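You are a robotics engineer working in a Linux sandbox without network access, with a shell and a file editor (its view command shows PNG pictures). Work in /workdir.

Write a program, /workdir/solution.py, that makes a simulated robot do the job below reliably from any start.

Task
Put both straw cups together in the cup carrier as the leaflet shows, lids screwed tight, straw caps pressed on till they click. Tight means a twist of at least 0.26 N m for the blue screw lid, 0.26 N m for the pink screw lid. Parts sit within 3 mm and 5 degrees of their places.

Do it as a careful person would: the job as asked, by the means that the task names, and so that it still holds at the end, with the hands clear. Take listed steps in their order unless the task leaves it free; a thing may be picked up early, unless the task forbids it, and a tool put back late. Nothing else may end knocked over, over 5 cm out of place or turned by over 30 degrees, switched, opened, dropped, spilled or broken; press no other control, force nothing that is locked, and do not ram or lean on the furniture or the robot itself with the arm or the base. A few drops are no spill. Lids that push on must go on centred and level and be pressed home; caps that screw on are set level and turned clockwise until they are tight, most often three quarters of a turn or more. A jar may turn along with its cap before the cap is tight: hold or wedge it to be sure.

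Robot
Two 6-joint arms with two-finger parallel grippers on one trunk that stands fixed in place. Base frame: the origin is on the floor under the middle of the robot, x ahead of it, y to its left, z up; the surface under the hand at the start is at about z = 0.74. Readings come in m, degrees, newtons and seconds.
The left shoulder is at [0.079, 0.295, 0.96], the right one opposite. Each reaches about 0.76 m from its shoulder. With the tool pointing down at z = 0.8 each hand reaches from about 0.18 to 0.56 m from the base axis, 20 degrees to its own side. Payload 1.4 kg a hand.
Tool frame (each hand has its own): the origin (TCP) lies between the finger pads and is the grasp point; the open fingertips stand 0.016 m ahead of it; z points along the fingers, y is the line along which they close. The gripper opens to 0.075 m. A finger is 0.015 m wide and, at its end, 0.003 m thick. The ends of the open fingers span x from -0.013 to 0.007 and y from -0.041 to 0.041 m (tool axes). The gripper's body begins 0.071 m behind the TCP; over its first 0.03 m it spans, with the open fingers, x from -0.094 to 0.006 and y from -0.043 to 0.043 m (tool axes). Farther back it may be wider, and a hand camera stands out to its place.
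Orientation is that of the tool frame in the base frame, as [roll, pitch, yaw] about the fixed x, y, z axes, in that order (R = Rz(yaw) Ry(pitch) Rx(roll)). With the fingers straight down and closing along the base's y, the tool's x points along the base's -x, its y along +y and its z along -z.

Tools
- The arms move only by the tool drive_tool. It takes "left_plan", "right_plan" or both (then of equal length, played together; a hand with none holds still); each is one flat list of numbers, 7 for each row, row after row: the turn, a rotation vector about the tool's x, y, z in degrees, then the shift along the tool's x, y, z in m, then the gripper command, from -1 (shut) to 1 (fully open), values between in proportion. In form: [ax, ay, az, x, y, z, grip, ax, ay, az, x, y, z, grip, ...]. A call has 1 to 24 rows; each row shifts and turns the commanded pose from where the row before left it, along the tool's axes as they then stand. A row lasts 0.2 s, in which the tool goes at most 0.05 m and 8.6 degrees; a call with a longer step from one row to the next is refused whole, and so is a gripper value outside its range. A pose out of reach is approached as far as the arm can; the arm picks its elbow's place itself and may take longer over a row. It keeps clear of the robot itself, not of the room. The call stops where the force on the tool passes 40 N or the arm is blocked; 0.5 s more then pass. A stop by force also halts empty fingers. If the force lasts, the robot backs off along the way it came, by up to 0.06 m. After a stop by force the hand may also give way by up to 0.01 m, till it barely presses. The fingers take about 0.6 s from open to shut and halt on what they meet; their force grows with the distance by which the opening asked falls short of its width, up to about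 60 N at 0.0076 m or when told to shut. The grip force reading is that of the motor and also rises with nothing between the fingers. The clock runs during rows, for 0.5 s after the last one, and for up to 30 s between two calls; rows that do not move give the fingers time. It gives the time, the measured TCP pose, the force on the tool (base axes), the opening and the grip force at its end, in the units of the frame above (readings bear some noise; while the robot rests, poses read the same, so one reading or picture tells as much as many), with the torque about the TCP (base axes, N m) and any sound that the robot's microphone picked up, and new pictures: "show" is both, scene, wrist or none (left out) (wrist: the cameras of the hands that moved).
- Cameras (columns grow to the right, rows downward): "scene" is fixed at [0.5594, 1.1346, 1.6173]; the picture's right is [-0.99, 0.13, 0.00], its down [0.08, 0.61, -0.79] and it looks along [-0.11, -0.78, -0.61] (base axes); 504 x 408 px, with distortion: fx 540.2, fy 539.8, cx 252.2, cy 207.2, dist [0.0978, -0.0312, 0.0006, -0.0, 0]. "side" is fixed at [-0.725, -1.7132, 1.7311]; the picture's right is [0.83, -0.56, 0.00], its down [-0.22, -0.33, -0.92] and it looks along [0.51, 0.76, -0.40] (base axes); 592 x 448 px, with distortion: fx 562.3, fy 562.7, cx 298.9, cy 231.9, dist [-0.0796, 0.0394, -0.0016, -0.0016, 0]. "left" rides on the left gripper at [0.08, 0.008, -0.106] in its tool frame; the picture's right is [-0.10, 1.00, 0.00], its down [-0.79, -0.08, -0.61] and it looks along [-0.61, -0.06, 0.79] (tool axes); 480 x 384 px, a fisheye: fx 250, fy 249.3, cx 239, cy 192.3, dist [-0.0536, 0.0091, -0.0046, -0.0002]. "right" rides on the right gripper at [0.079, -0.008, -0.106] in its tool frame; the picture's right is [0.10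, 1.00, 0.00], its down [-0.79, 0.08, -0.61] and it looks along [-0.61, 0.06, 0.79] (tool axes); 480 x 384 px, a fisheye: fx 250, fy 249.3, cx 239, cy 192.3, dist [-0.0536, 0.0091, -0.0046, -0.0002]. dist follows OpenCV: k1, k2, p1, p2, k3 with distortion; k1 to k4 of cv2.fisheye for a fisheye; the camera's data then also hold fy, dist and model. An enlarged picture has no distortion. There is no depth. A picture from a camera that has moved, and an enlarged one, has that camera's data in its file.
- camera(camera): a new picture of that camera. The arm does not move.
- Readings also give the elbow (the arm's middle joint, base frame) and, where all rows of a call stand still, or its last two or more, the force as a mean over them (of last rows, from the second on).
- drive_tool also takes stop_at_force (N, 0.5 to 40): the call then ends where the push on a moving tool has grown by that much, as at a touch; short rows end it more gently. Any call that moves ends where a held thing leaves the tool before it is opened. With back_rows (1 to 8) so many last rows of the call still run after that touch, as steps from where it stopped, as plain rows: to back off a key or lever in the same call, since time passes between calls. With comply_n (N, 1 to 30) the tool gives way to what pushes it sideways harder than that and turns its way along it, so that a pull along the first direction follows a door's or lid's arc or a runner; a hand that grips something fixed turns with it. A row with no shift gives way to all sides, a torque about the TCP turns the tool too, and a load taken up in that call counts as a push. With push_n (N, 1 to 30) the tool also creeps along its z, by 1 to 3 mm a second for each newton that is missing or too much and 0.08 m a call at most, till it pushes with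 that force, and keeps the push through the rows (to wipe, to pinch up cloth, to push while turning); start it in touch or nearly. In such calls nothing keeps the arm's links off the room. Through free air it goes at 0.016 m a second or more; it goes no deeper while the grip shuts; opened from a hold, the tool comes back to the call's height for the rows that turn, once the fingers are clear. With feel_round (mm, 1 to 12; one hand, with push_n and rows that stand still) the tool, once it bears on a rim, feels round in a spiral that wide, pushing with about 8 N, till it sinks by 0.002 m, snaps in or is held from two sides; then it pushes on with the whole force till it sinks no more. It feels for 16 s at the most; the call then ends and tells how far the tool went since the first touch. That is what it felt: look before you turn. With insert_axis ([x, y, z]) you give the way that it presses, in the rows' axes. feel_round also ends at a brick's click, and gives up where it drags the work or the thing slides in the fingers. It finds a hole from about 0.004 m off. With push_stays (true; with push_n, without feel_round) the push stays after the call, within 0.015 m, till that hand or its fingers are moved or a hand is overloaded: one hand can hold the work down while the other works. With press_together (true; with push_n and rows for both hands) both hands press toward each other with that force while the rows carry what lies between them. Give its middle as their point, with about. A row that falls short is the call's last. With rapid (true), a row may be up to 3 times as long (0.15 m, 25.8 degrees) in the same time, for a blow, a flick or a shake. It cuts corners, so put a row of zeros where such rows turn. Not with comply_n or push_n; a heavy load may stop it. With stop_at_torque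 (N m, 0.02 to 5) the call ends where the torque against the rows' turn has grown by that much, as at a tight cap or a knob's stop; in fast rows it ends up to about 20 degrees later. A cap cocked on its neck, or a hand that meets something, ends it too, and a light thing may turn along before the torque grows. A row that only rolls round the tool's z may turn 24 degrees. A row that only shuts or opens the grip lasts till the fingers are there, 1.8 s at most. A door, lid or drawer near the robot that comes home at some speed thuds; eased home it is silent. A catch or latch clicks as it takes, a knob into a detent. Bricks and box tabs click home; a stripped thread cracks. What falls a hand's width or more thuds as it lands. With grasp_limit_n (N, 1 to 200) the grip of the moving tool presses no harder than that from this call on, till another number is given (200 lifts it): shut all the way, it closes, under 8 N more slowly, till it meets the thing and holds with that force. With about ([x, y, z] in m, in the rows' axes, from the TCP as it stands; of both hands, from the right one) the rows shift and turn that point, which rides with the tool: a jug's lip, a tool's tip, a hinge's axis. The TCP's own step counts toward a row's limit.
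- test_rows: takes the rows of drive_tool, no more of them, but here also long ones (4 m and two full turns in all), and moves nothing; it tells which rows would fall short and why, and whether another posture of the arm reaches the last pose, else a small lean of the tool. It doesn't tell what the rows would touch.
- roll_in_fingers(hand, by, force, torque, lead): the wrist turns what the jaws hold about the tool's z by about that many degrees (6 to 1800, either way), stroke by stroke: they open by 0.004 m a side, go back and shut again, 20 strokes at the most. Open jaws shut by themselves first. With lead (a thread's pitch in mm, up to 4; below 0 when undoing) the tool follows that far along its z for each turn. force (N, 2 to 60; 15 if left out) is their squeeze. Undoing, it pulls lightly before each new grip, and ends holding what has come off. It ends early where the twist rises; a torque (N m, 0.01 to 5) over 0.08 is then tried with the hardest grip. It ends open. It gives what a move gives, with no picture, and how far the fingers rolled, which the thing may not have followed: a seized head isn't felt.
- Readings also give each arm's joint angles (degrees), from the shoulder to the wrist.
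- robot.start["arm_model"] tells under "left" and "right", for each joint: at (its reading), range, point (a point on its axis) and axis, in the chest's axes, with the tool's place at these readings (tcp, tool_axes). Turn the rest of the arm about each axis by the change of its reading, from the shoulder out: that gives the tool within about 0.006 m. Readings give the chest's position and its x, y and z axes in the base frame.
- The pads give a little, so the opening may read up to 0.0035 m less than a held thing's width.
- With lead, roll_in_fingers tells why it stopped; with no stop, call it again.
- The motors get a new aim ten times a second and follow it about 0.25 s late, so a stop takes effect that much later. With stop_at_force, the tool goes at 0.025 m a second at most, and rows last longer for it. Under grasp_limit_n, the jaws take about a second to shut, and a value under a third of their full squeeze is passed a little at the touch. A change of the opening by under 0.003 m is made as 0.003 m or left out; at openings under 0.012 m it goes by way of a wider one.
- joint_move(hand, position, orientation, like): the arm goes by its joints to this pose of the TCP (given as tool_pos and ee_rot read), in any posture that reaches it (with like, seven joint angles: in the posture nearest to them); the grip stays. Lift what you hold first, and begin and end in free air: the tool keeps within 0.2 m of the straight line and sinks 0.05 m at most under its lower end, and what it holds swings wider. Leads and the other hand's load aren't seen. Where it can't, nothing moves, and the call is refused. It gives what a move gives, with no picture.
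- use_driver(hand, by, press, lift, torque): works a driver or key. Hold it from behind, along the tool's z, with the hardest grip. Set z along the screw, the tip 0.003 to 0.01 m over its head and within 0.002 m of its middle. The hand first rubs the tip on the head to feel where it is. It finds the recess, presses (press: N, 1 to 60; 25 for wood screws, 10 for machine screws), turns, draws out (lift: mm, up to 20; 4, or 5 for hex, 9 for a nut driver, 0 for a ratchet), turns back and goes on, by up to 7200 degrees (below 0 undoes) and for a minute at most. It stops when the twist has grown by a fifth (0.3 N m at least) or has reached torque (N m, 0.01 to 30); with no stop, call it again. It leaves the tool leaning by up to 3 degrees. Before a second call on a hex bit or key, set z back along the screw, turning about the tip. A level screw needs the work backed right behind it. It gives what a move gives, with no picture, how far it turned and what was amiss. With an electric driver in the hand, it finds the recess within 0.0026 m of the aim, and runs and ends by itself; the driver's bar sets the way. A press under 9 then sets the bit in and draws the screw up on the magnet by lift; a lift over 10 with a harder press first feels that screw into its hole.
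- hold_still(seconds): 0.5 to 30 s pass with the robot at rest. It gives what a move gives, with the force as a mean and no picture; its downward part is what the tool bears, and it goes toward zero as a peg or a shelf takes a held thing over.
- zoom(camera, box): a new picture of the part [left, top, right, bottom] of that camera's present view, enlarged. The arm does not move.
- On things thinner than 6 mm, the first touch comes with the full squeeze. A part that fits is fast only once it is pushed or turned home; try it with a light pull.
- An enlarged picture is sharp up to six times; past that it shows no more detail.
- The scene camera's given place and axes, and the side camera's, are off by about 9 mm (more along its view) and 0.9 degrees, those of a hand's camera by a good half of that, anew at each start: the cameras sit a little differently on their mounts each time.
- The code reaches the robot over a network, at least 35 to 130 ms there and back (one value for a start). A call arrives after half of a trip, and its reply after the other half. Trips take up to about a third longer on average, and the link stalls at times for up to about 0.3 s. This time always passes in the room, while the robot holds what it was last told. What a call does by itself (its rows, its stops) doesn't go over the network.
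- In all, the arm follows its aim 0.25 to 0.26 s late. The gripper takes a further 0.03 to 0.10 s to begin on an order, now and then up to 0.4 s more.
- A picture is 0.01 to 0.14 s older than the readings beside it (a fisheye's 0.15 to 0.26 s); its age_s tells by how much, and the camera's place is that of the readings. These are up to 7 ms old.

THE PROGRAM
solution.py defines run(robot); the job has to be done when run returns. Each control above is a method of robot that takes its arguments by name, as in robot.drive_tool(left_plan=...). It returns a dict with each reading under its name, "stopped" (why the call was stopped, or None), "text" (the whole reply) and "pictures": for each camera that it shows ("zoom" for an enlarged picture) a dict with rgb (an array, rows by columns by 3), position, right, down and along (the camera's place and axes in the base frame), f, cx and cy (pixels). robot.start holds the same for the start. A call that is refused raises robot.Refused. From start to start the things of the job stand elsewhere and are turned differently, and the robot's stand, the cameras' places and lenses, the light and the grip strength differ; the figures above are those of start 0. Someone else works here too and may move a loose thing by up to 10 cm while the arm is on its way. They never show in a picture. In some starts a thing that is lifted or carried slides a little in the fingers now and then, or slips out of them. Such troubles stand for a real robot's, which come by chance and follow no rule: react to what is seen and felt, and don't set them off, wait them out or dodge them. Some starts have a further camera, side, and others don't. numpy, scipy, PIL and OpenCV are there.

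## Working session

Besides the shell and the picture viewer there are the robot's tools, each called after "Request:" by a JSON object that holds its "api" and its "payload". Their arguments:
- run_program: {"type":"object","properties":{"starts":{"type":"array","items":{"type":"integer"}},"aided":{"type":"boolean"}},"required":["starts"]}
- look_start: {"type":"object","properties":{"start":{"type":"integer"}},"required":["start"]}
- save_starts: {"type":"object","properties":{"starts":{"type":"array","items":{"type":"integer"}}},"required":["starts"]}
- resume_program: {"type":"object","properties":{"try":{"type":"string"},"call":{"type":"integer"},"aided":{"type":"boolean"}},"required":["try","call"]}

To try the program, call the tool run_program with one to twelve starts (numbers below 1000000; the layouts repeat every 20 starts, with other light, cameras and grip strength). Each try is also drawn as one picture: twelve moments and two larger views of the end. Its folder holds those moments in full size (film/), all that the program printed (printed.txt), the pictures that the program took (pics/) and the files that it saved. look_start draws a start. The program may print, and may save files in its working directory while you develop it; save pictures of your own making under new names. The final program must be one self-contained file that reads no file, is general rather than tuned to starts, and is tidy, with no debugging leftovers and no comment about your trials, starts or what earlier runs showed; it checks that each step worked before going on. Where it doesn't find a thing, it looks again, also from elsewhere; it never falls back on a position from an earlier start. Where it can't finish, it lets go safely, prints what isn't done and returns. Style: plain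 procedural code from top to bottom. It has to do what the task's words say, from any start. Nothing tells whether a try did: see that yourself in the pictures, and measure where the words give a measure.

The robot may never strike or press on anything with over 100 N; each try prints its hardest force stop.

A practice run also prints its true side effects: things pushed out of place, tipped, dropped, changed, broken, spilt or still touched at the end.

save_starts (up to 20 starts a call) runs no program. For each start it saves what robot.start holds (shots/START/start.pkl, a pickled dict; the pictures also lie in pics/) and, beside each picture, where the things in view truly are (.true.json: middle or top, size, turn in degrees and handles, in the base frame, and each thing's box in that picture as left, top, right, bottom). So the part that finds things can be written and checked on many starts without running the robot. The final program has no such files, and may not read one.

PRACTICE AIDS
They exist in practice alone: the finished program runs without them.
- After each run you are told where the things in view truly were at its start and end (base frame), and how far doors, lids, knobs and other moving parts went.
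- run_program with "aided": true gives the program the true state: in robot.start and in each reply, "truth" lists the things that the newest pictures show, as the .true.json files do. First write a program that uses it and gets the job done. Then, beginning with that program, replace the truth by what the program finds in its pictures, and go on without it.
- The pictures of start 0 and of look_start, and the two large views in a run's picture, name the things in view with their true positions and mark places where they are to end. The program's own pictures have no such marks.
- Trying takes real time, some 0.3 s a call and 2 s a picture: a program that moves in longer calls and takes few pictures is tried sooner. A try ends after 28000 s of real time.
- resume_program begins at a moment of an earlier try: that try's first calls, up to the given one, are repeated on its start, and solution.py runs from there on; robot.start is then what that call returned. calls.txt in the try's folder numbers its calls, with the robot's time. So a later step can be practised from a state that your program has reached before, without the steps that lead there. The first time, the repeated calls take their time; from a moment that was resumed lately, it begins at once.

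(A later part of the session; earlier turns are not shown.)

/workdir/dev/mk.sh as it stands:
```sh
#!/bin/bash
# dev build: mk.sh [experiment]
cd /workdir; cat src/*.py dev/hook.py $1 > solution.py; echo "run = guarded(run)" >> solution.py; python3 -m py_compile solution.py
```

```bash
cd /workdir; cat src/e_find.py
```

```text
# ---------------------------------------------------------------- finding things

WANTED = {"carrier": ("carrier", "white"), "stand": ("stand", "wood"), "leaflet": ("leaflet", "white"),
          **{f"{colour} {kind}": (kind, "white" if kind == "basket" else colour) for colour in COLOURS for kind in PROFILE}}
BASE = {f"{colour} {kind}": f"{colour} {base}" if base else "carrier" for colour in COLOURS
        for kind, base in zip(PROFILE, (None, "bumper", "cup", "cup", "lid", "straw"))}
WORK_AREA = (np.array([0.18, -0.64]), np.array([0.85, 0.64]))
LYING_LEAN = {"basket": 3.7, "straw": 1.4}
LEAFLET_LEAN = 60
STRAW_HOLE = np.array([0.03, 0, 0.005])
# Where the left hand first looks from, the right one opposite: x, y, z, tip outward, turn.
SURVEY = [(0.34, 0.39, 0.975, 0, 0), (0.48, 0.37, 0.99, 15, 0), (0.47, 0.14, 0.99, 15, 0),
          (0.35, 0.13, 0.98, 0, 0), (0.36, 0.17, 0.95, 10, -75)]
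# The ways to look at a spot: tip outward, turn, how far to one side it shows, and distance.
OUTLOOKS = (0, 15, 30, 42, 55), (0, -20, 20, -40, 40, -80, 80), (0, -20, 20), (0.19, 0.23, 0.28, 0.34, 0.41)
SEARCH_SPOTS = [np.array([x, y, TABLE]) for x in (0.28, 0.46, 0.64) for y in (-0.5, -0.25, 0, 0.25, 0.5)]


def resting(kind, spot, heading=0, tip=0):
    """The pose of a round part on the table, tipped by 0, 90 or 180 degrees toward a heading."""
    radii, heights = np.transpose(PROFILE[kind]) / 1000
    R = about("z", heading) @ about("y", tip - (tip == 90) * LYING_LEAN.get(kind, 0))
    lowest = (heights * R[2, 2] - radii * np.hypot(*R[:2, 2])).min()
    return np.array([*(spot[:2] - R[:2, 2] * heights[-1] / 2), TABLE - lowest]), R


def colour_map(picture, colour):
    tone = tones(picture["image"])[..., CHANNEL[colour]]
    return picture["free"] * (cv2.morphologyEx(tone, cv2.MORPH_TOPHAT, np.ones((13, 13))) if colour == "white" else tone)


def patches(view, colour, height):
    """The patches of a colour as they would lie at a height: middle, area and heading of each."""
    picture, camera = view["pictures"][0], compose(view["tool"], view["mount"])
    if colour not in picture:
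        tone, picture[colour] = colour_map(picture, colour), []
        for level in (0.35, 0.6, 0.9):
            mask = cv2.morphologyEx((tone > level).view(np.uint8), cv2.MORPH_CLOSE, np.ones((5, 5)))
            outlines = cv2.findContours(mask, cv2.RETR_LIST, cv2.CHAIN_APPROX_SIMPLE)[0]
            picture[colour] += [outline[:, 0] for outline in outlines if cv2.contourArea(outline) > 20]
    for outline in picture[colour]:
        points = on_level(picture, camera, outline, TABLE + height)[:, :2]
        m = cv2.moments(cv2.convexHull(1000 * points.astype(np.float32)))
        spot = np.array([m["m10"], m["m01"]]) / max(m["m00"], 1) / 1000
        slant = np.linalg.norm(spot - camera[0][:2]) / (camera[0][2] - TABLE - height)
        if slant < 1.6 and (spot > WORK_AREA[0]).all() and (spot < WORK_AREA[1]).all():
            yield spot, m["m00"], np.degrees(np.arctan2(2 * m["mu11"], m["mu20"] - m["mu02"])) / 2, slant


def guesses(view, kind, colour):
    """Poses that a thing may have at the start, going by the patches of colour in a view."""
    if kind == "carrier":
        for label, side in zip(COLOURS, (-1, 1)):
            for spot, area, heading, _ in patches(view, label, CARRIER[2] / 1000):
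                for R in (about("z", heading), about("z", heading + 180)) if 300 < area < 1000 else ():
                    yield np.r_[spot, TABLE] - R @ [side * POCKET[0] / 1000, np.mean(LABEL[1:]) / 1000, 0], R
    elif kind == "leaflet":
        R = about("z", -90) @ about("x", LEAFLET_LEAN)
        for label, across in zip(COLOURS, LEAFLET_DISC):
            disc = R @ [across / 1000, LEAFLET_DISC[2] / 1000, 0]
            for spot, area, _, _ in patches(view, label, disc[2]):
                if 1000 < area < 5000 and spot[0] > 0.55:
                    yield np.r_[spot - disc[:2], TABLE], R
    elif kind == "stand":
        for spot, area, heading, _ in patches(view, colour, STAND[2] / 2000):
            if 5000 < area < 18000:
                R = about("z", heading)
                yield np.r_[spot, TABLE], R @ about("z", 180 * (R[:, 0] @ things["stand"]["pose"][1][:, 0] < 0))
    elif kind == "cap":
        yield from lying_guesses(view, kind, colour)
    elif kind != "straw":
        width, length = 2 * max(PROFILE[kind])[0], PROFILE[kind][-1][1]
        for spot, area, _, slant in patches(view, colour, length / 2000):
            if 0.45 < area / (0.79 * width ** 2 + width * length * slant) < 1.5:
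                yield resting(kind, spot)
        for spot, area, _, _ in patches(view, colour, length / 1000) if kind in ("cup", "basket") else ():
            if 0.3 < area / (0.79 * width ** 2) < 1.4:
                yield resting(kind, spot)


def lying_guesses(view, kind, colour):
    width, length = 2 * max(PROFILE[kind])[0], PROFILE[kind][-1][1]
    for spot, area, heading, slant in patches(view, colour, width / 2000):
        if 0.4 < area / (width * length * np.hypot(1, slant)) < 1.7:
            for turn in range(0, 360, 180 if length > 1.5 * width else 60):
                yield resting(kind, spot, heading + turn, 90)


def wider_guesses(view, name):
    """More poses for a thing that was lost: as it last was, lying, or on either end wherever its colour shows."""
    (kind, colour), (p, R), last = WANTED[name], things[name]["pose"], middle(things[name])
    if kind not in PROFILE:
        yield p, R
        return
    for turn in (0, 180):
        yield resting(kind, last, np.degrees(np.arctan2(R[1, 2], R[0, 2])) + turn, 90)
    yield from lying_guesses(view, kind, colour)
    picture, camera = view["pictures"][0], compose(view["tool"], view["mount"])
    at, height = np.argwhere(colour_map(picture, colour) > 0.5)[::3, ::-1], TABLE + PROFILE[kind][-1][1] / 2000
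    points = on_level(picture, camera, at, height)
    points = points[(np.linalg.norm(points - camera[0], axis=1) < 0.36) & ~hidden(points, camera[0], known().values())]
    cells, counts = np.unique(np.round(points[:, :2] / 0.016), axis=0, return_counts=True)
    for spot, tip in product([last, *0.016 * cells[np.argsort(-counts)[:50]]], (0, 180)):
        yield resting(kind, spot, 0, tip)


def perches(name):
    """What a part may rest on other than the table, and its poses there."""
    kind, base = things[name]["kind"], BASE.get(name)
    if kind == "straw" and not lost("stand"):
        for side in (-1, 1):
            yield "stand", (compose(things["stand"]["pose"], (STRAW_HOLE * [side, 1, 1], np.eye(3)))[0], np.eye(3))
    if "in_hand" in things[name] and not lost(base):
        for lift in (0, ENTRY[kind] / 2, ENTRY[kind]):
            yield base, shifted(seat_of(name), lift * UP)


def overlaps(item):
    """Whether an item on the table stands where a known thing does."""
    spot = np.r_[middle(item), 0.004][None]
    return not item["on"] and any(distances(spot, boxes_of({name: thing})).min() < 0 for name, thing in known().items())


def search(views, name, more=()):
    """Fit a thing wherever the views suggest it. Returns the fitted items that hold up."""
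    made_ready(views)
    (kind, colour), tried, found = WANTED[name], [], []
    axis, others = 2 if kind in PROFILE else 0, list(known(views[0]["hand"]).values())
    poses = [pose for view in views for pose in guesses(view, kind, colour)]
    for on, pose in [*perches(name), *((None, pose) for pose in [*poses, *more])]:
        item = dict(kind=kind, colour=colour, pose=pose, on=on, pivot=PROFILE[kind][-1][1] / 2000 if axis else 0)
        if overlaps(item) or not on and any(np.linalg.norm(pose[0] - p) < 0.008 and angle(pose[1][:, axis], R[:, axis]) < 25
                                            for p, R in tried):
            continue
        item["doubt"] = freedom(item, 1.5 if on else 12, 20) + (on == BASE.get(name, "")) * doubt_of([4, 4, 0], [2, 2, 4])
        near = sorted(views, key=lambda view: -in_sight(view, item))
        tried.append(pose)
        for count in (1, 4)[:len(views)]:
            item.update(pose=pose, views=[dict(view) for view in near[:count]])
            widest = 5 if on == "stand" else 16 if np.linalg.norm(middle(item) - near[0]["tool"][0]) < 0.17 else 12
            fit(item["views"], made_ready(item["views"]), [item], widest, others)
            if support(item) < 0.3 or overlaps(item):
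                break
        else:
            found.append(dict(item, name=name))
        tried.append(item["pose"])
    return found


def in_sight(view, thing):
    """A measure of how well a view shows a thing."""
    camera, picture = compose(view["tool"], view["mount"]), view["pictures"][0]
    points = edges_of(thing, camera[0])[0][::4]
    u, v = np.clip(pixels(picture, camera, points), 0, np.array(picture["free"].shape[::-1]) - 1).astype(int).T
    clear = picture["free"][v, u] & ~hidden(points, camera[0], known().values())
    return clear.sum() / max(1, len(clear)) / np.linalg.norm(middle(thing) - camera[0])


def merit(item):
    """How well an item fits; those on the neighbouring tables count for less."""
    return item["fitting"].sum() / (item["shown"].sum() + 40) - 4 * max(0, abs(item["pose"][0][1]) - 0.57)


def anchor(views):
    """Find the carrier with each hand, which ties both to one map. Returns whether that worked."""
    best = []
    for hand in HANDS:
        found = [item for view in views if view["hand"] == hand for item in search([view], "carrier")]
        best.append(max(found, key=merit, default=None))
        if best[-1] is None or merit(best[-1]) < 0.45:
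            return False
    things["carrier"].update(pose=best[0]["pose"], lost=False, doubt=freedom(best[0], 0.1, 0.1))
    for item in best:
        view = item["views"][0]
        tool = compose(things["carrier"]["pose"], compose(inverse(item["pose"]), view["tool"]))
        doubt = made_ready([view])
        view["tool"] = tool
        learn(fixes_from([view], doubt, fit([view], doubt, [dict(things["carrier"])], 5)))
    return True


def refit(views, widest):
    """Fit all known things and the views together, and learn the arms' errors anew from that."""
    made_ready(views)
    for view in views:
        view["expected"] = view["read"]
    postures, present = [view["posture"] for view in views], known().values()
    items = [dict(thing, doubt=freedom(thing, 40, 10)) for thing in present]
    doubt = covariance(postures, postures)
    information = np.linalg.inv(fit(views, doubt, items, widest))
    information[:len(doubt), :len(doubt)] -= np.linalg.inv(doubt + 1e-12 * np.eye(len(doubt)))
    blocks = [information[i:i + 6, i:i + 6] for i in range(0, len(information), 6)]
    errors.clear()
    learn([dict(view["posture"], information=block, evidence=block @ twist_between(view["read"], view["tool"]))
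           for view, block in zip(views, blocks)])
    for thing, item, block in zip(present, items, blocks[len(views):]):
        thing.update(pose=item["pose"], doubt=np.linalg.inv(block) + freedom(thing, 1, 0.5))


def adopt(item):
    name = item["name"]
    put(name, item["pose"])
    things[name].update(on=item["on"], lost=False, home=False, sought=False, pivot=0, doubt=freedom(item, 3, 5))
    jostled(name)


def identify(views, names):
    """Put into the map those of some lost things that the views show, the surest first."""
    for item in sorted([item for name in names for item in search(views, name)], key=merit, reverse=True):
        trace("   cand", item["name"], item["on"], item["pose"][0], item["pose"][1][:, 2], round(merit(item), 2), item["shown"])
        if things[item["name"]]["lost"] and merit(item) > 0.4 and not overlaps(item):
            adopt(item)


def survey(robot):
    """Look over the table with both hands and make the map."""
    for name, (kind, colour) in WANTED.items():
        things[name] = dict(kind=kind, colour=colour, pose=(np.array([0.45, 0, 0]), np.eye(3)), doubt=np.zeros((6, 6)),
                            on=None, held=None, lost=True, home=False, tried=[], turned=0, pressed=0)
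    views = [view_of(hand, [robot.start["pictures"][hand]]) for hand in HANDS]
    for offset in (0, -0.03, 0.02):
        for x, y, z, tip, turn in SURVEY:
            goals = {hand: (np.array([x + offset, y * SIDE[hand], z + abs(offset)]),
                            about("z", turn * SIDE[hand]) @ about("y", -tip) @ FINGERS_DOWN) for hand in HANDS}
            move_freely(robot, {hand: dense([arms[hand]["q"], joints_for(hand, goals[hand])]) for hand in HANDS}, still=2)
            views += [take_view(robot, hand) for hand in HANDS]
        for hand in HANDS:
            calibrate_camera(hand, [view["raw"][0] for view in views if view["hand"] == hand], WIDE_OPEN)
        if anchor(views):
            break
    else:
        raise Trouble("the carrier is nowhere to be seen")
    refit(views, 12)
    for kinds in (("leaflet", "stand", "cup", "bumper", "lid"), ("leaflet", "stand", *PROFILE)):
        identify(views, [name for name, thing in things.items() if thing["lost"] and thing["kind"] in kinds])
        refit(views, 7)


def outlooks(hand, spot, world):
    """Tool poses that give a close view of a spot: for each, what speaks against it, the pose and the camera's place."""
    others = [thing for thing in known().values() if np.linalg.norm(middle(thing) - spot) > 0.01]
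    load, out = load_spheres(hand), spot - arm_base(hand)
    for tip, turn, aside, distance in product(*OUTLOOKS):
        R = about("z", np.degrees(np.arctan2(out[1], out[0])) + turn) @ about("y", -tip) @ FINGERS_DOWN
        eye = spot - distance * R @ about("x", aside) @ about("y", -13)[:, 2]
        pose = eye - R @ arms[hand]["mount"][0], R
        cost, (q,) = joint_strain(hand, [pose])
        room = clearance(hand, q, WIDE_OPEN, world, load=load) if cost < np.inf and pose[0][2] > TABLE + 0.16 else 0
        if room > 0.025:
            cost += 40 * distance + 500 * max(0, 0.037 - room) + 6 * hidden(spot[None], eye, others)[0]
            yield cost + stretching(hand, [q]) + abs(aside) / 10 + abs(q - arms[hand]["q"]).max() / 60, pose, eye


def outlook(spot):
    """The hand and the tool pose that give the best close view of a spot."""
    hands = [hand for hand in HANDS if held_by(hand)] or HANDS
    options = [(cost, hand, pose) for hand in hands for cost, pose, _ in outlooks(hand, spot, obstacles(hand))]
    return min(options, key=lambda option: option[0], default=(0, None, None))[1:]


def stand_by(robot, name):
    """Have the idle hand watch a held part over its seat from another side."""
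    holder, seat, options = things[name]["held"], seat_of(name), []
    hand, spot = other_hand(holder), point_on(seat, PROFILE[things[name]["kind"]][-1][1] / 1000)
    world, drop = obstacles(hand, parked=False), np.r_[seat[0] - held_pose(name)[0], 0]
    world["arm"] = [np.vstack([spheres, spheres + drop]) + [0, 0, 0, 0.015] for spheres in world["arm"]]
    first_sight = unit(spot - compose(true_pose(holder), arms[holder]["mount"])[0])
    for cost, pose, eye in outlooks(hand, spot, world):
        cost += 12 * (unit(spot - eye) @ first_sight) ** 2 + ((angle(eye - spot, UP) - 58) / 12) ** 2
        options.append((cost + 10 * behind_spheres(spot[None], eye, world["arm"][0])[0], pose))
    if options:
        with suppress(Trouble):
            travel(robot, hand, min(options, key=lambda option: option[0])[1])
        arms[hand]["watching"] = True
    trace("stand by", hand, len(options), *[(round(min(o[0] for o in options), 1), round(np.linalg.norm(e - spot), 2), round(angle(e - spot, UP)), round(angle(spot - e, first_sight))) for e in [compose(true_pose(hand), arms[hand]["mount"])[0]] if options])


def likeliest(view, name):
    """The fitted item that best explains what a view shows of a lost thing. All but caps are likelier to stand."""
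    def weight(item):
        usual = item["on"] or (abs(item["pose"][1][2, 2]) < 0.7 if item["kind"] in SLENDER else upright(item))
        return (item["fitting"] - 0.45 * item["shown"]).sum() - (0 if usual else 0.12 * item["shown"].sum())

    return max((item for item in search([view], name, wider_guesses(view, name)) if merit(item) > 0.25), key=weight, default=None)


def find(robot, name):
    """Look for a thing, first where it was and then all over the table, until a close view shows it."""
    thing, visited = things[name], []
    spots = SEARCH_SPOTS + chance.uniform(-0.04, 0.04, 3) * [1, 1, 0]
    spots = sorted(spots, key=lambda spot: np.linalg.norm(spot - middle(thing)))
    if middle(thing)[2] > TABLE:
        spots.insert(0, middle(thing))
    while spots and len(visited) < 25:
        spot = spots.pop(0)
        visited.append(spot)
        hand, pose = outlook(spot)
        if hand:
            park(robot, other_hand(hand))
            travel(robot, hand, pose)
            thing["lost"] = True
            (view,), _ = observe(robot, [hand], [(spot, EXTENT[thing["kind"]] + 0.025)])
            item = likeliest(view, name)
            trace("   cand", name, *([item["on"], item["pose"][0], item["pose"][1][:, 2], round(merit(item), 2), item["shown"]] if item else []))
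            if item and merit(item) > (0.5 if thing["kind"] == "basket" else 0.4):
                adopt(item)
            elif item and cdist([middle(item)], visited).min() > 0.03:
                spots.insert(0, middle(item))
        if not thing["lost"]:
            if np.linalg.norm(middle(thing) - spot) < 0.02:
                return
            spots.insert(0, middle(thing))
    raise Trouble(f"the {name} is nowhere to be seen")
```

```bash
cd /workdir; cat src/f_plan.py; cat dev/hook.py
```

```text
# ---------------------------------------------------------------- choosing grips
# A part is pinched across its axis at some height, a little ahead of the TCP. Tilt is the angle
# between the fingers and that axis, spin the turn about it. A lying part that can't be reached so
# is pinched askew or at another height, and laid down elsewhere.

Grip = namedtuple("Grip", "hand height tilt skew", defaults=[0])

PINCH = 0.009
PINCH_HEIGHT = {"bumper": 0.025, "cup": 0.066, "basket": 0.075, "lid": 0.012, "straw": 0.1262, "cap": 0.015}
WIDTH = {"bumper": 0.059, "cup": 0.052, "basket": 0.047, "lid": 0.058, "straw": 0.008, "cap": 0.018}
# How high a part's foot sits over that of the part it goes on, and how far above that it meets the opening.
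SEAT = {"bumper": 0.005, "cup": 0.004, "basket": 0.0244, "lid": 0.082, "straw": -0.054, "cap": 0.1145}
ENTRY = {"bumper": 0.0116, "cup": 0.028, "basket": 0.0696, "lid": 0.0215, "straw": 0.084, "cap": 0.0155}
HOVER = 0.04
# A cup is held at these heights from its lid's foot, by a hand that comes down from higher up.
HOLD_HEIGHTS = (-0.039, -0.031, -0.023, -0.017)
HOLD_TILTS = (-75, -67, -60, -52, -45, -38)
HOLD_HOVER = 0.075
SHORT_STROKE = 10
TILTS = range(-180, 180, 5)
SKEW_COST = {0: 0, 90: 3, 30: 8, 60: 8, 120: 8, 150: 8}
MAKESHIFTS = {"cap": [dict(skew=skew) for skew in SKEW_COST if skew], "cup": [dict(height=0.03)],
              "straw": [dict(height=height) for height in (0.02, 0.055, 0.09)]}


def seat_of(name):
    """The pose in which a part is to be set on its base."""
    kind, (p, R) = things[name]["kind"], things[BASE[name]]["pose"]
    if kind == "cap":
        return point_on((p, R), SEAT[kind]), R
    if kind == "bumper":
        across = POCKET[0] * (-1 if things[name]["colour"] == "blue" else 1)
        p = p + R @ [across / 1000, POCKET[1] / 1000, 0]
    return p + SEAT[kind] * UP, np.eye(3)


def home_pose(name):
    """The pose of a part that is home: a lid may be high on its thread, and a straw keeps its lean."""
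    p, R = seat_of(name)
    if things[name]["kind"] == "straw":
        R = things[name]["pose"][1]
        p = p + STRAW_PIVOT * (UP - R[:, 2])
    return p + thread_left(name) * UP, R


def mouth_of(name):
    """The pose in which a part meets its opening; for a cap that is on, that in which it rests on an upright straw."""
    if things[name]["on"]:
        return shifted(seat_of(BASE[name]), (SEAT["cap"] + PROUD["cap"]) * UP)
    seat = seat_of(name)
    return point_on(seat, ENTRY[things[name]["kind"]]), seat[1]


def way_out(kind, base):
    """How far a part must be lifted to be clear of what it rests on."""
    return ENTRY[kind] + 0.015 if base not in (None, "stand") else 0.05 if base else 0.03


def axis_frame(R):
    """A round part's orientation with a spin that depends on its axis alone."""
    if R[2, 2] > 0.7:
        return swing(UP, R[:, 2])
    if R[2, 2] < -0.7:
        return swing(-UP, R[:, 2]) @ about("y", 180)
    return about("z", np.degrees(np.arctan2(R[1, 2], R[0, 2]))) @ about("y", angle(R[:, 2], UP))


def grasp_pose(pose, grip, spin):
    """The tool pose for a grip on a part, with the fingertips kept off the table."""
    R = about("z", grip.skew) @ axis_frame(pose[1]) @ about("z", spin) @ about("y", -grip.tilt) @ FINGERS_DOWN
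    p = point_on(pose, grip.height) - PINCH * R[:, 2]
    return p + max(0, TABLE + 0.001 - p[2] - 0.0155 * R[2, 2] + 0.006 * abs(R[2, 0])) * UP, R


def opening(kind, skew=0):
    return min(WIDE_OPEN, WIDTH[kind] + (0.027 if skew else 0.018))


def joint_strain(hand, poses):
    """The joints for some tool poses, and what speaks against them; infinite where they can't be had."""
    joints, room = [], 90
    for pose in poses:
        joints.append(joints_for(hand, pose))
        room = min(room, joint_room(joints[-1]))
        if room < 3:
            return np.inf, joints
    return max(0, 14 - room) ** 2 / 25 + (joints[0][4] / 45) ** 2 + (joints[0][5] / 100) ** 2, joints


def stretching(hand, joints):
    return overreach(hand, min(joints, key=lambda q: q[2])) ** 2 / 10


def crowding(hand, joints, gap, world, touching):
    free = 1000 * min(clearance(hand, q, gap, world, touching) for q in joints)
    return max(0, 24 - free) ** 2 / 40 if free > 3 else np.inf


def grips_at(name, pose, base, grips):
    """For each of the grips that can hold a part at a pose on a base, and over it: the least cost and its spin.

    Grips like those that the part has had before cost more, so that a new try goes another way.
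    """
    kind, touching, best = things[name]["kind"], [name] + stack_under(base), {}
    others = [thing for other, thing in known().items() if other not in touching]
    worlds = {hand: obstacles(hand, [name]) for hand in HANDS}
    lifts = np.array([0, 1, 0.5]) * max(HOVER, way_out(kind, base))
    watched = point_on(pose, ENTRY[kind] if base else PINCH_HEIGHT[kind])
    for grip in grips:
        hand, options = grip.hand, []
        stale = sum(old._replace(tilt=grip.tilt) == grip and abs(old.tilt - grip.tilt) <= 10 for old in things[name]["tried"])
        for spin in range(-180, 180, 15 if abs(pose[1][2, 2]) > 0.7 else 180):
            tool = grasp_pose(pose, grip, spin)
            if tool[1][2, 2] < 0.4:
                options.append((*joint_strain(hand, [shifted(tool, lift * UP) for lift in lifts]), spin, tool))
        for cost, joints, spin, tool in sorted(options, key=lambda option: option[0]):
            if cost >= best.get(grip, [np.inf])[0]:
                break
            cost += stretching(hand, joints)
            eye = compose(shifted(tool, lifts[1] * UP), arms[hand]["mount"])[0]
            cost += crowding(hand, joints, opening(kind, grip.skew), worlds[hand], touching) + stale ** 2 / 2
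            cost += 6 * hidden(watched[None], eye, others)[0] + ((angle(tool[1][:, 2], -UP) - 10) / 35) ** 2
            if cost < best.get(grip, [np.inf])[0]:
                best[grip] = cost, spin
    return best


def best_transfer(here, there):
    """The cost of the cheapest grip that serves at two places, and that grip; infinite if there is none."""
    return min([(here[grip][0] + there[grip][0] + SKEW_COST[grip.skew], grip) for grip in here if grip in there],
               default=(np.inf, None))


def free_spots(name):
    """Roomy places on the table within easy reach, the best first."""
    world = obstacles("left", [name])
    spots = np.array([(x, y) for x in np.arange(0.27, 0.6, 0.025) for y in np.arange(-0.45, 0.46, 0.025)])
    room = np.array([distances(np.array([[*spot, TABLE + 0.01, 0], [*spot, TABLE + 0.09, 0]]), world).min() for spot in spots])
    near = np.linalg.norm(spots - things[name]["pose"][0][:2], axis=1)
    merit = np.minimum(room, 0.11) - 0.15 * np.hypot(spots[:, 0] - 0.38, 0.5 * spots[:, 1]) - 0.05 * near
    chosen = []
    for i in np.argsort(-merit):
        if room[i] > 0.03 + max(WIDTH[things[name]["kind"]], PROFILE[things[name]["kind"]][-1][1] / 1000) / 2:
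            if all(np.linalg.norm(spots[i] - other) > 0.09 for other in chosen):
                chosen.append(spots[i])
    return chosen[:8]


def plan_move(name):
    """The grip and spin with which to pick a part, and where to lay it down first if that grip can't take it home."""
    part = things[name]
    kind, pose = part["kind"], part["pose"]
    height = PINCH_HEIGHT[kind]
    if pose[1][2, 2] < -0.7:
        height = min(height, PROFILE[kind][-1][1] / 1000 - 0.018)
    grips = [Grip(hand, height, tilt) for hand in HANDS for tilt in TILTS]
    here, home = grips_at(name, pose, part["on"], grips), grips_at(name, seat_of(name), BASE[name], grips)
    (cost, grip), relay = best_transfer(here, home), None
    if cost > 12:
        if abs(pose[1][2, 2]) < 0.7:
            here.update(grips_at(name, pose, part["on"], [g._replace(**way) for g in grips for way in MAKESHIFTS.get(kind, [])]))
        grips = sorted(here, key=lambda g: here[g][0] + SKEW_COST[g.skew])[:25] + list(home)
        rests = [] if upright(part) else [(heading, 90) for heading in range(0, 360, 30)]
        rests += [(0, 0)] * (kind not in SLENDER)
        for spot in free_spots(name):
            for rest in rests:
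                place = resting(kind, spot, *rest)
                there = grips_at(name, place, None, set(grips))
                first, candidate = best_transfer(here, there)
                total = first + 6 + min(40, best_transfer(there, home)[0])
                if total < cost:
                    cost, grip, relay = total, candidate, place
            if relay and cost < 14 + here[grip][0] + SKEW_COST[grip.skew]:
                break
    if cost == np.inf:
        raise Trouble("no hand can move it")
    trace("plan", name, round(cost, 1), grip, here[grip][1], relay and relay[0])
    return grip, here[grip][1], relay


def stations(name, grips, hover):
    """Where a hand can come down on a lid or its cup: for each grip and spin, the room, the strain and the arm's spheres."""
    hand, found = grips[0].hand, {}
    world, touching = obstacles(hand), [f"{things[name]['colour']} {kind}" for kind in ("bumper", "cup", "basket", "lid")]
    for grip, spin in product(grips, range(0, 360, 10)):
        tool = grasp_pose(things[name]["pose"], grip, spin)
        cost, joints = joint_strain(hand, [shifted(tool, lift * UP) for lift in (0, hover / 2, hover)])
        if cost < np.inf and joint_room(joints[0]) > 4:
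            room = min(clearance(hand, q, WIDE_OPEN, world, touching) for q in joints)
            if room > 0.002:
                shapes = [arm_spheres(hand, q, WIDE_OPEN) for q in joints[::2]]
                spheres = np.array([np.vstack([body[4:], fingers[::3]]) for body, fingers in shapes])
                found[grip, spin] = room, cost + stretching(hand, joints) / 3, spheres
    return found


def plan_stroke(name):
    """The grip for a long stroke that turns a lid, and its first and last spin."""
    options = []
    for grip in (Grip(hand, PINCH_HEIGHT["lid"], tilt) for hand in HANDS for tilt in range(0, 50, 10)):
        free, length = stations(name, [grip], HOVER), 0
        for spin in range(720, 0, -10):
            room, cost, _ = free.get((grip, spin % 360), (0, 0, None))
            length = length + 10 if room > 0.01 and cost < 5 else 0
            options.append((min(length, 200) - abs(grip.tilt - 10) + length / 100, grip, spin + length - 10, spin))
    _, grip, first, last = max(options)
    if first - last < 30:
        raise Trouble("no hand can turn it")
    return grip, first, last


def plan_tightening(name):
    """The grips and spins for one hand to hold a cup and for the other to give its lid a short stroke, if there is room."""
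    options = []
    for holder in HANDS:
        holds = stations(name, [Grip(holder, *way) for way in product(HOLD_HEIGHTS, HOLD_TILTS)], HOLD_HOVER)
        turns = stations(name, [Grip(other_hand(holder), PINCH_HEIGHT["lid"], tilt) for tilt in range(-45, 70, 10)], HOVER)
        spheres = np.reshape([turn[2] for turn in turns.values()], (-1, 4))
        for hold, (room, cost, own) in holds.items() if turns else ():
            gaps = spacing(spheres, own[0]).reshape(len(turns), -1).min(1) - berth["arms"]
            rooms = {turn: min(room, gap, turns[turn][0], 0.02) for turn, gap in zip(turns, gaps) if gap > 0.002}
            for grip, spin in rooms:
                least = min(rooms.get((grip, (spin - back) % 360), 0) for back in range(0, SHORT_STROKE + 1, 10))
                strain = cost + turns[grip, spin][1] + abs(grip.tilt - 15) / 15
                options += [(least - strain / 3000, least, *hold, grip, spin)] if least > 0.006 else []
    trace("tightening", max(options, default=None))
    return max(options, default=())[2:]




import pickle,time,re,os
np.set_printoptions(precision=2,suppress=True,linewidth=170,legacy='1.25')
DEV=dict(n=0,t=0,log=[],truth=[],t0=time.time(),limit=1700,troubles=0,most=9)
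import sys,types
_m=types.ModuleType('gripmod'); _m.Grip=Grip; Grip.__module__='gripmod'; sys.modules['gripmod']=_m
def light_state():
    return dict(things=things,arms=arms,fixes=errors.get('fixes'),heard=heard,n=DEV['n'])
def trace(*a):
    print(f"[{DEV['n']} {DEV['t']:.0f}s]",*a)
    if a[0]=='STATE':
        pickle.dump(light_state(),open(f'state_{DEV["n"]}.pkl','wb'))
        if a[1] in BASE: truth(a[1])
    if a[0] in('align','entering','stroke'): truth(*(stack_under(BASE[a[1]])[:2][::-1]+[a[1]] if a[1] in BASE else [f'{c} {k}' for c in COLOURS for k in('lid','cup')]))
def load_state(path):
    s=pickle.load(open(path,'rb')); things.update(s['things']); arms.update(s['arms']); heard[:]=s['heard']; DEV['n']=s['n']
    errors.clear(); learn(s['fixes'])
    for t in things.values(): t.setdefault('turned',0); t.setdefault('home',False); t.setdefault('pressed',0); t.setdefault('tried',[])
    for a in arms.values(): a.setdefault('watching',False)
def truth(*names):
    names=['basket' if 'basket' in n else n.replace(' lid',' screw lid').replace(' cap',' straw cap') for n in names]
    out=[f"{t['name']} {t['centre'][:2]} z{t['foot_top_z'][0]} yaw {t['yaw']:.0f} t{t['tilt']}" for n in names for t in DEV['truth'] if t['name'].endswith(n)]
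    if out: print('        truth',' | '.join(out))
class Spy:
    def __init__(s,robot): s.r=robot; s.start=robot.start; s.Refused=robot.Refused
    def __getattr__(s,name):
        def call(**kw):
            if DEV['t']>DEV['limit'] or DEV['troubles']>DEV['most']: raise RuntimeError('dev limit')
            r=getattr(s.r,name)(**kw); DEV['n']+=1; DEV['t']=r.get('time_s',DEV['t'])
            if r.get('truth') and name=='camera': DEV['truth']=r['truth']
            extra=[l for l in r['text'].split('\n') if (not re.match(r'(time_s|left|right|chest|[\d.]+ times)',l) or 'reach' in l) and l.strip()]
            if extra and name not in('camera','zoom'): trace('   TEXT',' | '.join(extra)[:300])
            DEV['log'].append((DEV['n'],name,{k:v for k,v in r.items() if k not in('pictures','truth','text')},{h:arms[h]['aim'].copy() for h in arms}))
            return r
        return call
_take_in,_fit=take_in,best_fit
def best_fit(*a):
    r=_fit(*a); DEV['views'],DEV['items']=r[:2]; return r
def take_in(views,final):
    pickle.dump((light_state(),views,DEV['truth']),open(f'view_{DEV["n"]:03d}.pkl','wb'))
    seen=_take_in(views,final)
    if seen is None: trace('  AMISS')
    m=[n for n,t in things.items() if t['lost']]
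    for k,view in enumerate(DEV['views']):
        d=twist_between(view['expected'],view['tool'])
        trace('  look',view['hand'][0],'innov',np.r_[np.degrees(d[:3]),1000*d[3:]].round(1),' '.join(f"{i['name'].replace('blue ','b').replace('pink ','p')}:{i['shown'][k]}/{i['fitting'][k]/i['shown'][k]:.1f}" for i in DEV['items'] if len(i['shown'])>k and i['shown'][k]>=10),'LOST %s'%m if m else '')
    return seen
def guarded(f):
    def run(robot):
        robot=Spy(robot)
        try: f(robot)
        finally:
            pickle.dump(DEV['log'],open('log.pkl','wb')); trace('real',round(time.time()-DEV['t0']))
    return run
def go_on(robot,path,first):
    load_state(path); names=[f'{c} {k}' for k in PROFILE for c in COLOURS]
    for name in names[names.index(first[0]):names.index(first[-1])+1]:
        if 'bumper' in name or things[BASE[name]].get('home'): persist(robot,name,advance)
        for other in names[:names.index(name)]:
            if not things[other]['home']: persist(robot,other,advance)
_recover=recover
def recover(robot,name):
    DEV['troubles']+=1; return _recover(robot,name)
def resumed(robot,paths,first):
    pic=list(robot.start['pictures'].values())[-1]
    def far(path):
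        s=pickle.load(open(path,'rb'))
        return min(np.linalg.norm(compose(tool_at(h,s['arms'][h]['q']),nominal_mount(h))[0]-pic['position']) for h in HANDS)
    path=min(paths,key=far); print('from',path,round(far(path),4)); go_on(robot,path,first)
```

```bash
cd /workdir; dev/mk.sh; cmp solution.py runs/033_start60/solution.py && echo same
```

```text
same
```

Request:
{"api": "run_program", "payload": {"starts": [48,56]}}

```text
start 48: the program ran to its end; ended at 948 s after 769 calls; force stops 0; side effects: none; picture: runs/034_start48/film.png
truly, at the start (base frame, m): cup carrier middle [0.352, 0.001, 0.748], turned 11.0 degrees; blue bumper middle [0.326, 0.211, 0.756], turned 115.0 degrees; blue cup middle [0.509, 0.173, 0.787], turned 122.0 degrees; fruit basket middle [0.51, 0.31, 0.779], turned 39.0 degrees; blue straw middle [0.571, 0.066, 0.81], turned 2.0 degrees; pink bumper middle [0.458, -0.164, 0.756], turned 170.0 degrees; pink cup middle [0.601, -0.11, 0.787], turned -156.0 degrees; fruit basket middle [0.594, -0.224, 0.779], turned 2.0 degrees; pink straw middle [0.572, 0.006, 0.81], turned 2.0 degrees; blue screw lid middle [0.395, 0.425, 0.755], turned 12.0 degrees; blue straw cap middle [0.462, 0.432, 0.749], turned 107.0 degrees; pink screw lid middle [0.321, -0.153, 0.755], turned 57.0 degrees; pink straw cap middle [0.591, -0.333, 0.749], turned -80.0 degrees; straw stand middle [0.572, 0.036, 0.76], turned -88.0 degrees
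truly, at the end (base frame, m): cup carrier middle [0.352, 0.002, 0.748], turned 11.0 degrees; blue bumper middle [0.3, -0.005, 0.761], turned 55.0 degrees; blue cup middle [0.3, -0.005, 0.796], turned -36.0 degrees; fruit basket middle [0.3, -0.005, 0.812], turned -135.0 degrees; blue straw middle [0.299, -0.004, 0.842], turned -18.0 degrees; pink bumper middle [0.404, 0.013, 0.761], turned -178.0 degrees; pink cup middle [0.404, 0.014, 0.796], turned 110.0 degrees; fruit basket middle [0.404, 0.013, 0.812], turned -96.0 degrees; pink straw middle [0.403, 0.014, 0.842], turned -14.0 degrees; blue screw lid middle [0.3, -0.005, 0.846], turned 149.0 degrees; blue straw cap middle [0.299, -0.004, 0.903], turned 118.0 degrees; pink screw lid middle [0.404, 0.014, 0.846], turned -151.0 degrees; pink straw cap middle [0.403, 0.014, 0.903], turned -121.0 degrees
0.3 pbumper:55/0.3 blid:75/0.8 plid:73/0.9 bcap:26/1.0 pcap:23/1.0 
[738 918s] stand by right 65 (13.8, 0.28, 67, 78)
[742 918s]    in hand pink cap 0.83 [23] 0 0
[742 918s]   look l innov [ 0.2  0.1  0.  -0.2 -0.9 -0.3] carrier:143/0.8 stand:106/1.0 bbumper:57/0.3 pbumper:56/0.3 blid:77/0.9 plid:129/0.9 pstraw:18/0.9 bcap:26/1.0 pcap:23/0.9 
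[742 918s]   look r innov [-0.2  0.1 -0.3  0.2 -0.1  0.3] stand:129/0.9 pcup:20/0.8 blid:31/1.0 plid:161/1.0 bstraw:10/1.0 pstraw:44/0.9 bcap:29/1.0 pcap:34/0.7 
[742 918s] align pink cap [-0.71 -0.21 -0.64] 0.7 in hand [-0.79  0.21  9.3 ]
[743 920s]    nudge [-1.03  1.16  4.57] [ 0.    0.   -0.39  0.    0.    0.23]
[744 921s]    nudge [-0.82  0.19  6.5 ] [ 0.    0.    0.   -0.15  0.   -0.38]
[745 922s]    nudge [ 2.28 -1.2   9.3 ] [ 0.    0.    0.65  0.   -0.16  0.  ]
[750 923s]   look l innov [-0.   0.1  0.  -0.3 -1.2  0.4] carrier:144/0.8 stand:106/1.0 bbumper:57/0.4 pbumper:56/0.3 blid:74/0.9 plid:131/0.8 pstraw:28/0.3 bcap:25/1.0 pcap:25/0.9 
[750 923s]   look r innov [ 0.1 -0.  -0.1  0.4  0.8 -0.5] stand:128/0.9 pcup:19/0.9 blid:33/1.0 plid:158/1.0 bstraw:10/1.0 pstraw:65/0.8 bcap:29/1.0 pcap:33/0.8 
[750 923s] align pink cap [-2.47  0.58  4.61] 0.5 in hand [-0.76  0.21  9.26]
[750 923s]    nudge [-2.47  0.58  4.61] [ 0.15  0.    0.   -0.48  0.    0.  ]
[751 925s]    nudge [-1.73  1.47  4.33] [ 0.    0.    0.   -0.49  0.    0.  ]
[752 926s]    nudge [0.29 0.32 4.36] [ 0.    0.    0.    0.   -0.13  0.  ]
[757 927s]   look l innov [ 0.  -0.1 -0.1 -0.4 -0.9  0.4] carrier:139/0.8 stand:106/1.0 bbumper:57/0.4 pbumper:56/0.3 blid:74/0.9 plid:136/0.9 pstraw:34/0.8 bcap:25/1.0 pcap:25/1.0 
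[757 927s]   look r innov [-0.1 -0.   0.  -0.   0.3  0. ] stand:128/0.9 pcup:19/1.0 blid:33/1.0 plid:160/1.0 bstraw:10/1.0 pstraw:69/0.8 bcap:29/1.0 pcap:33/0.8 
[757 927s] align pink cap [-0.1  -0.3   5.05] 0.5 in hand [-0.71  0.22  9.12]
[759 931s]    press 12 [-1.7  1.1 10.8]
[760 933s]    TEXT heard: snap
[760 933s]    press 20 [-3.2  2.  17.1]
[767 939s]   look l innov [ 0.1 -0.1  0.1  0.3 -0.3  0.4] carrier:140/0.9 stand:106/1.0 bbumper:56/0.4 pbumper:53/0.3 blid:71/0.9 plid:134/0.9 bcap:20/1.0 pcap:54/0.9 
[767 939s]   look r innov [-0.   0.   0.  -0.3  0.3  0.6] stand:119/0.9 pcup:19/0.8 blid:34/1.0 plid:144/1.0 bstraw:10/1.0 pstraw:40/0.8 bcap:29/1.0 pcap:76/0.9 
[767 939s] STATE pink cap False
[767 939s] settled? pink cap [ 0.    0.04 -0.1 ] 0.0 0.4
[767 939s] STATE pink cap True
Both cups are together.
[769 948s] real 4288

start 56: the program crashed; ended at 976 s after 856 calls; force stops 8, the hardest at 44 N; side effects: none; picture: runs/034_start56/film.png
truly, at the start (base frame, m): cup carrier middle [0.452, -0.04, 0.748], turned -90.0 degrees; blue bumper middle [0.393, 0.33, 0.756], turned -70.0 degrees; blue cup middle [0.556, 0.048, 0.787], turned -96.0 degrees; fruit basket middle [0.515, 0.202, 0.779], turned 159.0 degrees; blue straw middle [0.571, -0.068, 0.81], turned 7.0 degrees; pink bumper middle [0.398, -0.279, 0.756], turned -83.0 degrees; pink cup middle [0.575, -0.298, 0.787], turned -153.0 degrees; fruit basket middle [0.536, -0.412, 0.779], turned -100.0 degrees; pink straw middle [0.578, -0.128, 0.81], turned 7.0 degrees; blue screw lid middle [0.295, 0.052, 0.755], turned 130.0 degrees; blue straw cap middle [0.306, -0.056, 0.749], turned -157.0 degrees; pink screw lid middle [0.303, -0.127, 0.755], turned 172.0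 degrees; pink straw cap middle [0.501, -0.187, 0.749], turned 23.0 degrees; straw stand middle [0.574, -0.098, 0.76], turned -83.0 degrees
truly, at the end (base frame, m): cup carrier middle [0.453, -0.04, 0.748], turned -88.0 degrees; blue bumper middle [0.455, 0.012, 0.761], turned -75.0 degrees; blue cup middle [0.455, 0.012, 0.796], turned 150.0 degrees; fruit basket middle [0.455, 0.012, 0.812], turned 28.0 degrees; blue straw middle [0.456, 0.011, 0.842], turned 23.0 degrees; pink bumper middle [0.459, -0.091, 0.761], turned -48.0 degrees; pink cup middle [0.459, -0.091, 0.796], turned 114.0 degrees; fruit basket middle [0.459, -0.092, 0.812], turned -179.0 degrees; pink straw middle [0.459, -0.092, 0.842], turned 21.0 degrees; blue screw lid middle [0.455, 0.012, 0.846], turned -51.0 degrees; blue straw cap middle [0.455, 0.012, 0.903], turned 153.0 degrees; pink screw lid middle [0.459, -0.091, 0.846], turned -153.0 degrees; pink straw cap middle [0.501, -0.187, 0.749], turned 23.0 degrees; straw stand middle [0.574, -0.098, 0.76], turned -83.0 degrees; leaflet middle [0.774, -0.066, 0.873], turned -91.0 degrees; glasses case middle [0.78, -0.54, 0.76], turned -78.0 degrees
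the hardest at 44 N
[848 968s]    TEXT stops so far: 7, the hardest at 44 N
[849 968s]   look r innov [-0.   0.1 -0.2  0.8 -1.2  0.2] carrier:193/0.7 stand:69/0.4 pcap:36/0.9 bbumper:14/1.0 pbumper:59/0.6 pcup:26/0.7 
[850 970s]    TEXT stops so far: 7, the hardest at 44 N
[851 971s]    TEXT stops so far: 7, the hardest at 44 N
[852 972s]    TEXT stops so far: 7, the hardest at 44 N
[853 973s]    TEXT stops so far: 7, the hardest at 44 N
[854 974s]    TEXT stops so far: 7, the hardest at 44 N
[855 975s]    TEXT stops so far: 7, the hardest at 44 N
[856 976s]    TEXT stops so far: 8, the hardest at 44 N | stopped in row 1 (right hand): the force on the tool passed its limit at 40 N (the readings are from after the stop); the commanded pose is now the measured one
pink cap: stopped in row 1 (right hand): the force on the tool passed its limit at 40 N (the readings are from after the stop); the commanded pose is now the measured one
[856 976s] real 4263
Traceback (most recent call last):
  File "solution.py", line 2399, in run
    try: f(robot)
         ~^^^^^^^
  File "solution.py", line 2339, in run
    if BASE[name] in ["carrier", *done] and persist(robot, name, advance):
                                            ~~~~~~~^^^^^^^^^^^^^^^^^^^^^^
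  File "solution.py", line 2318, in persist
    recover(robot, name)
    ~~~~~~~^^^^^^^^^^^^^
  File "solution.py", line 2411, in recover
    DEV['troubles']+=1; return _recover(robot,name)
                               ~~~~~~~~^^^^^^^^^^^^
  File "solution.py", line 2245, in recover
    set_gap(robot, hand, max(arms[hand]["gap"], opening(part["kind"])))
    ~~~~~~~^^^^^^^^^^^^^^^^^^^^^^^^^^^^^^^^^^^^^^^^^^^^^^^^^^^^^^^^^^^^
  File "solution.py", line 981, in set_gap
    send(robot, {hand: []}, rows)
    ~~~~^^^^^^^^^^^^^^^^^^^^^^^^^
  File "solution.py", line 871, in send
    reply = robot.drive_tool(**{hand + "_plan": rows_through(series[first:first + 25], arms[hand]["grip"])
  File "solution.py", line 2376, in call
    if DEV['t']>DEV['limit'] or DEV['troubles']>DEV['most']: raise RuntimeError('dev limit')
                                                             ^^^^^^^^^^^^^^^^^^^^^^^^^^^^^^^
RuntimeError: dev limit
```

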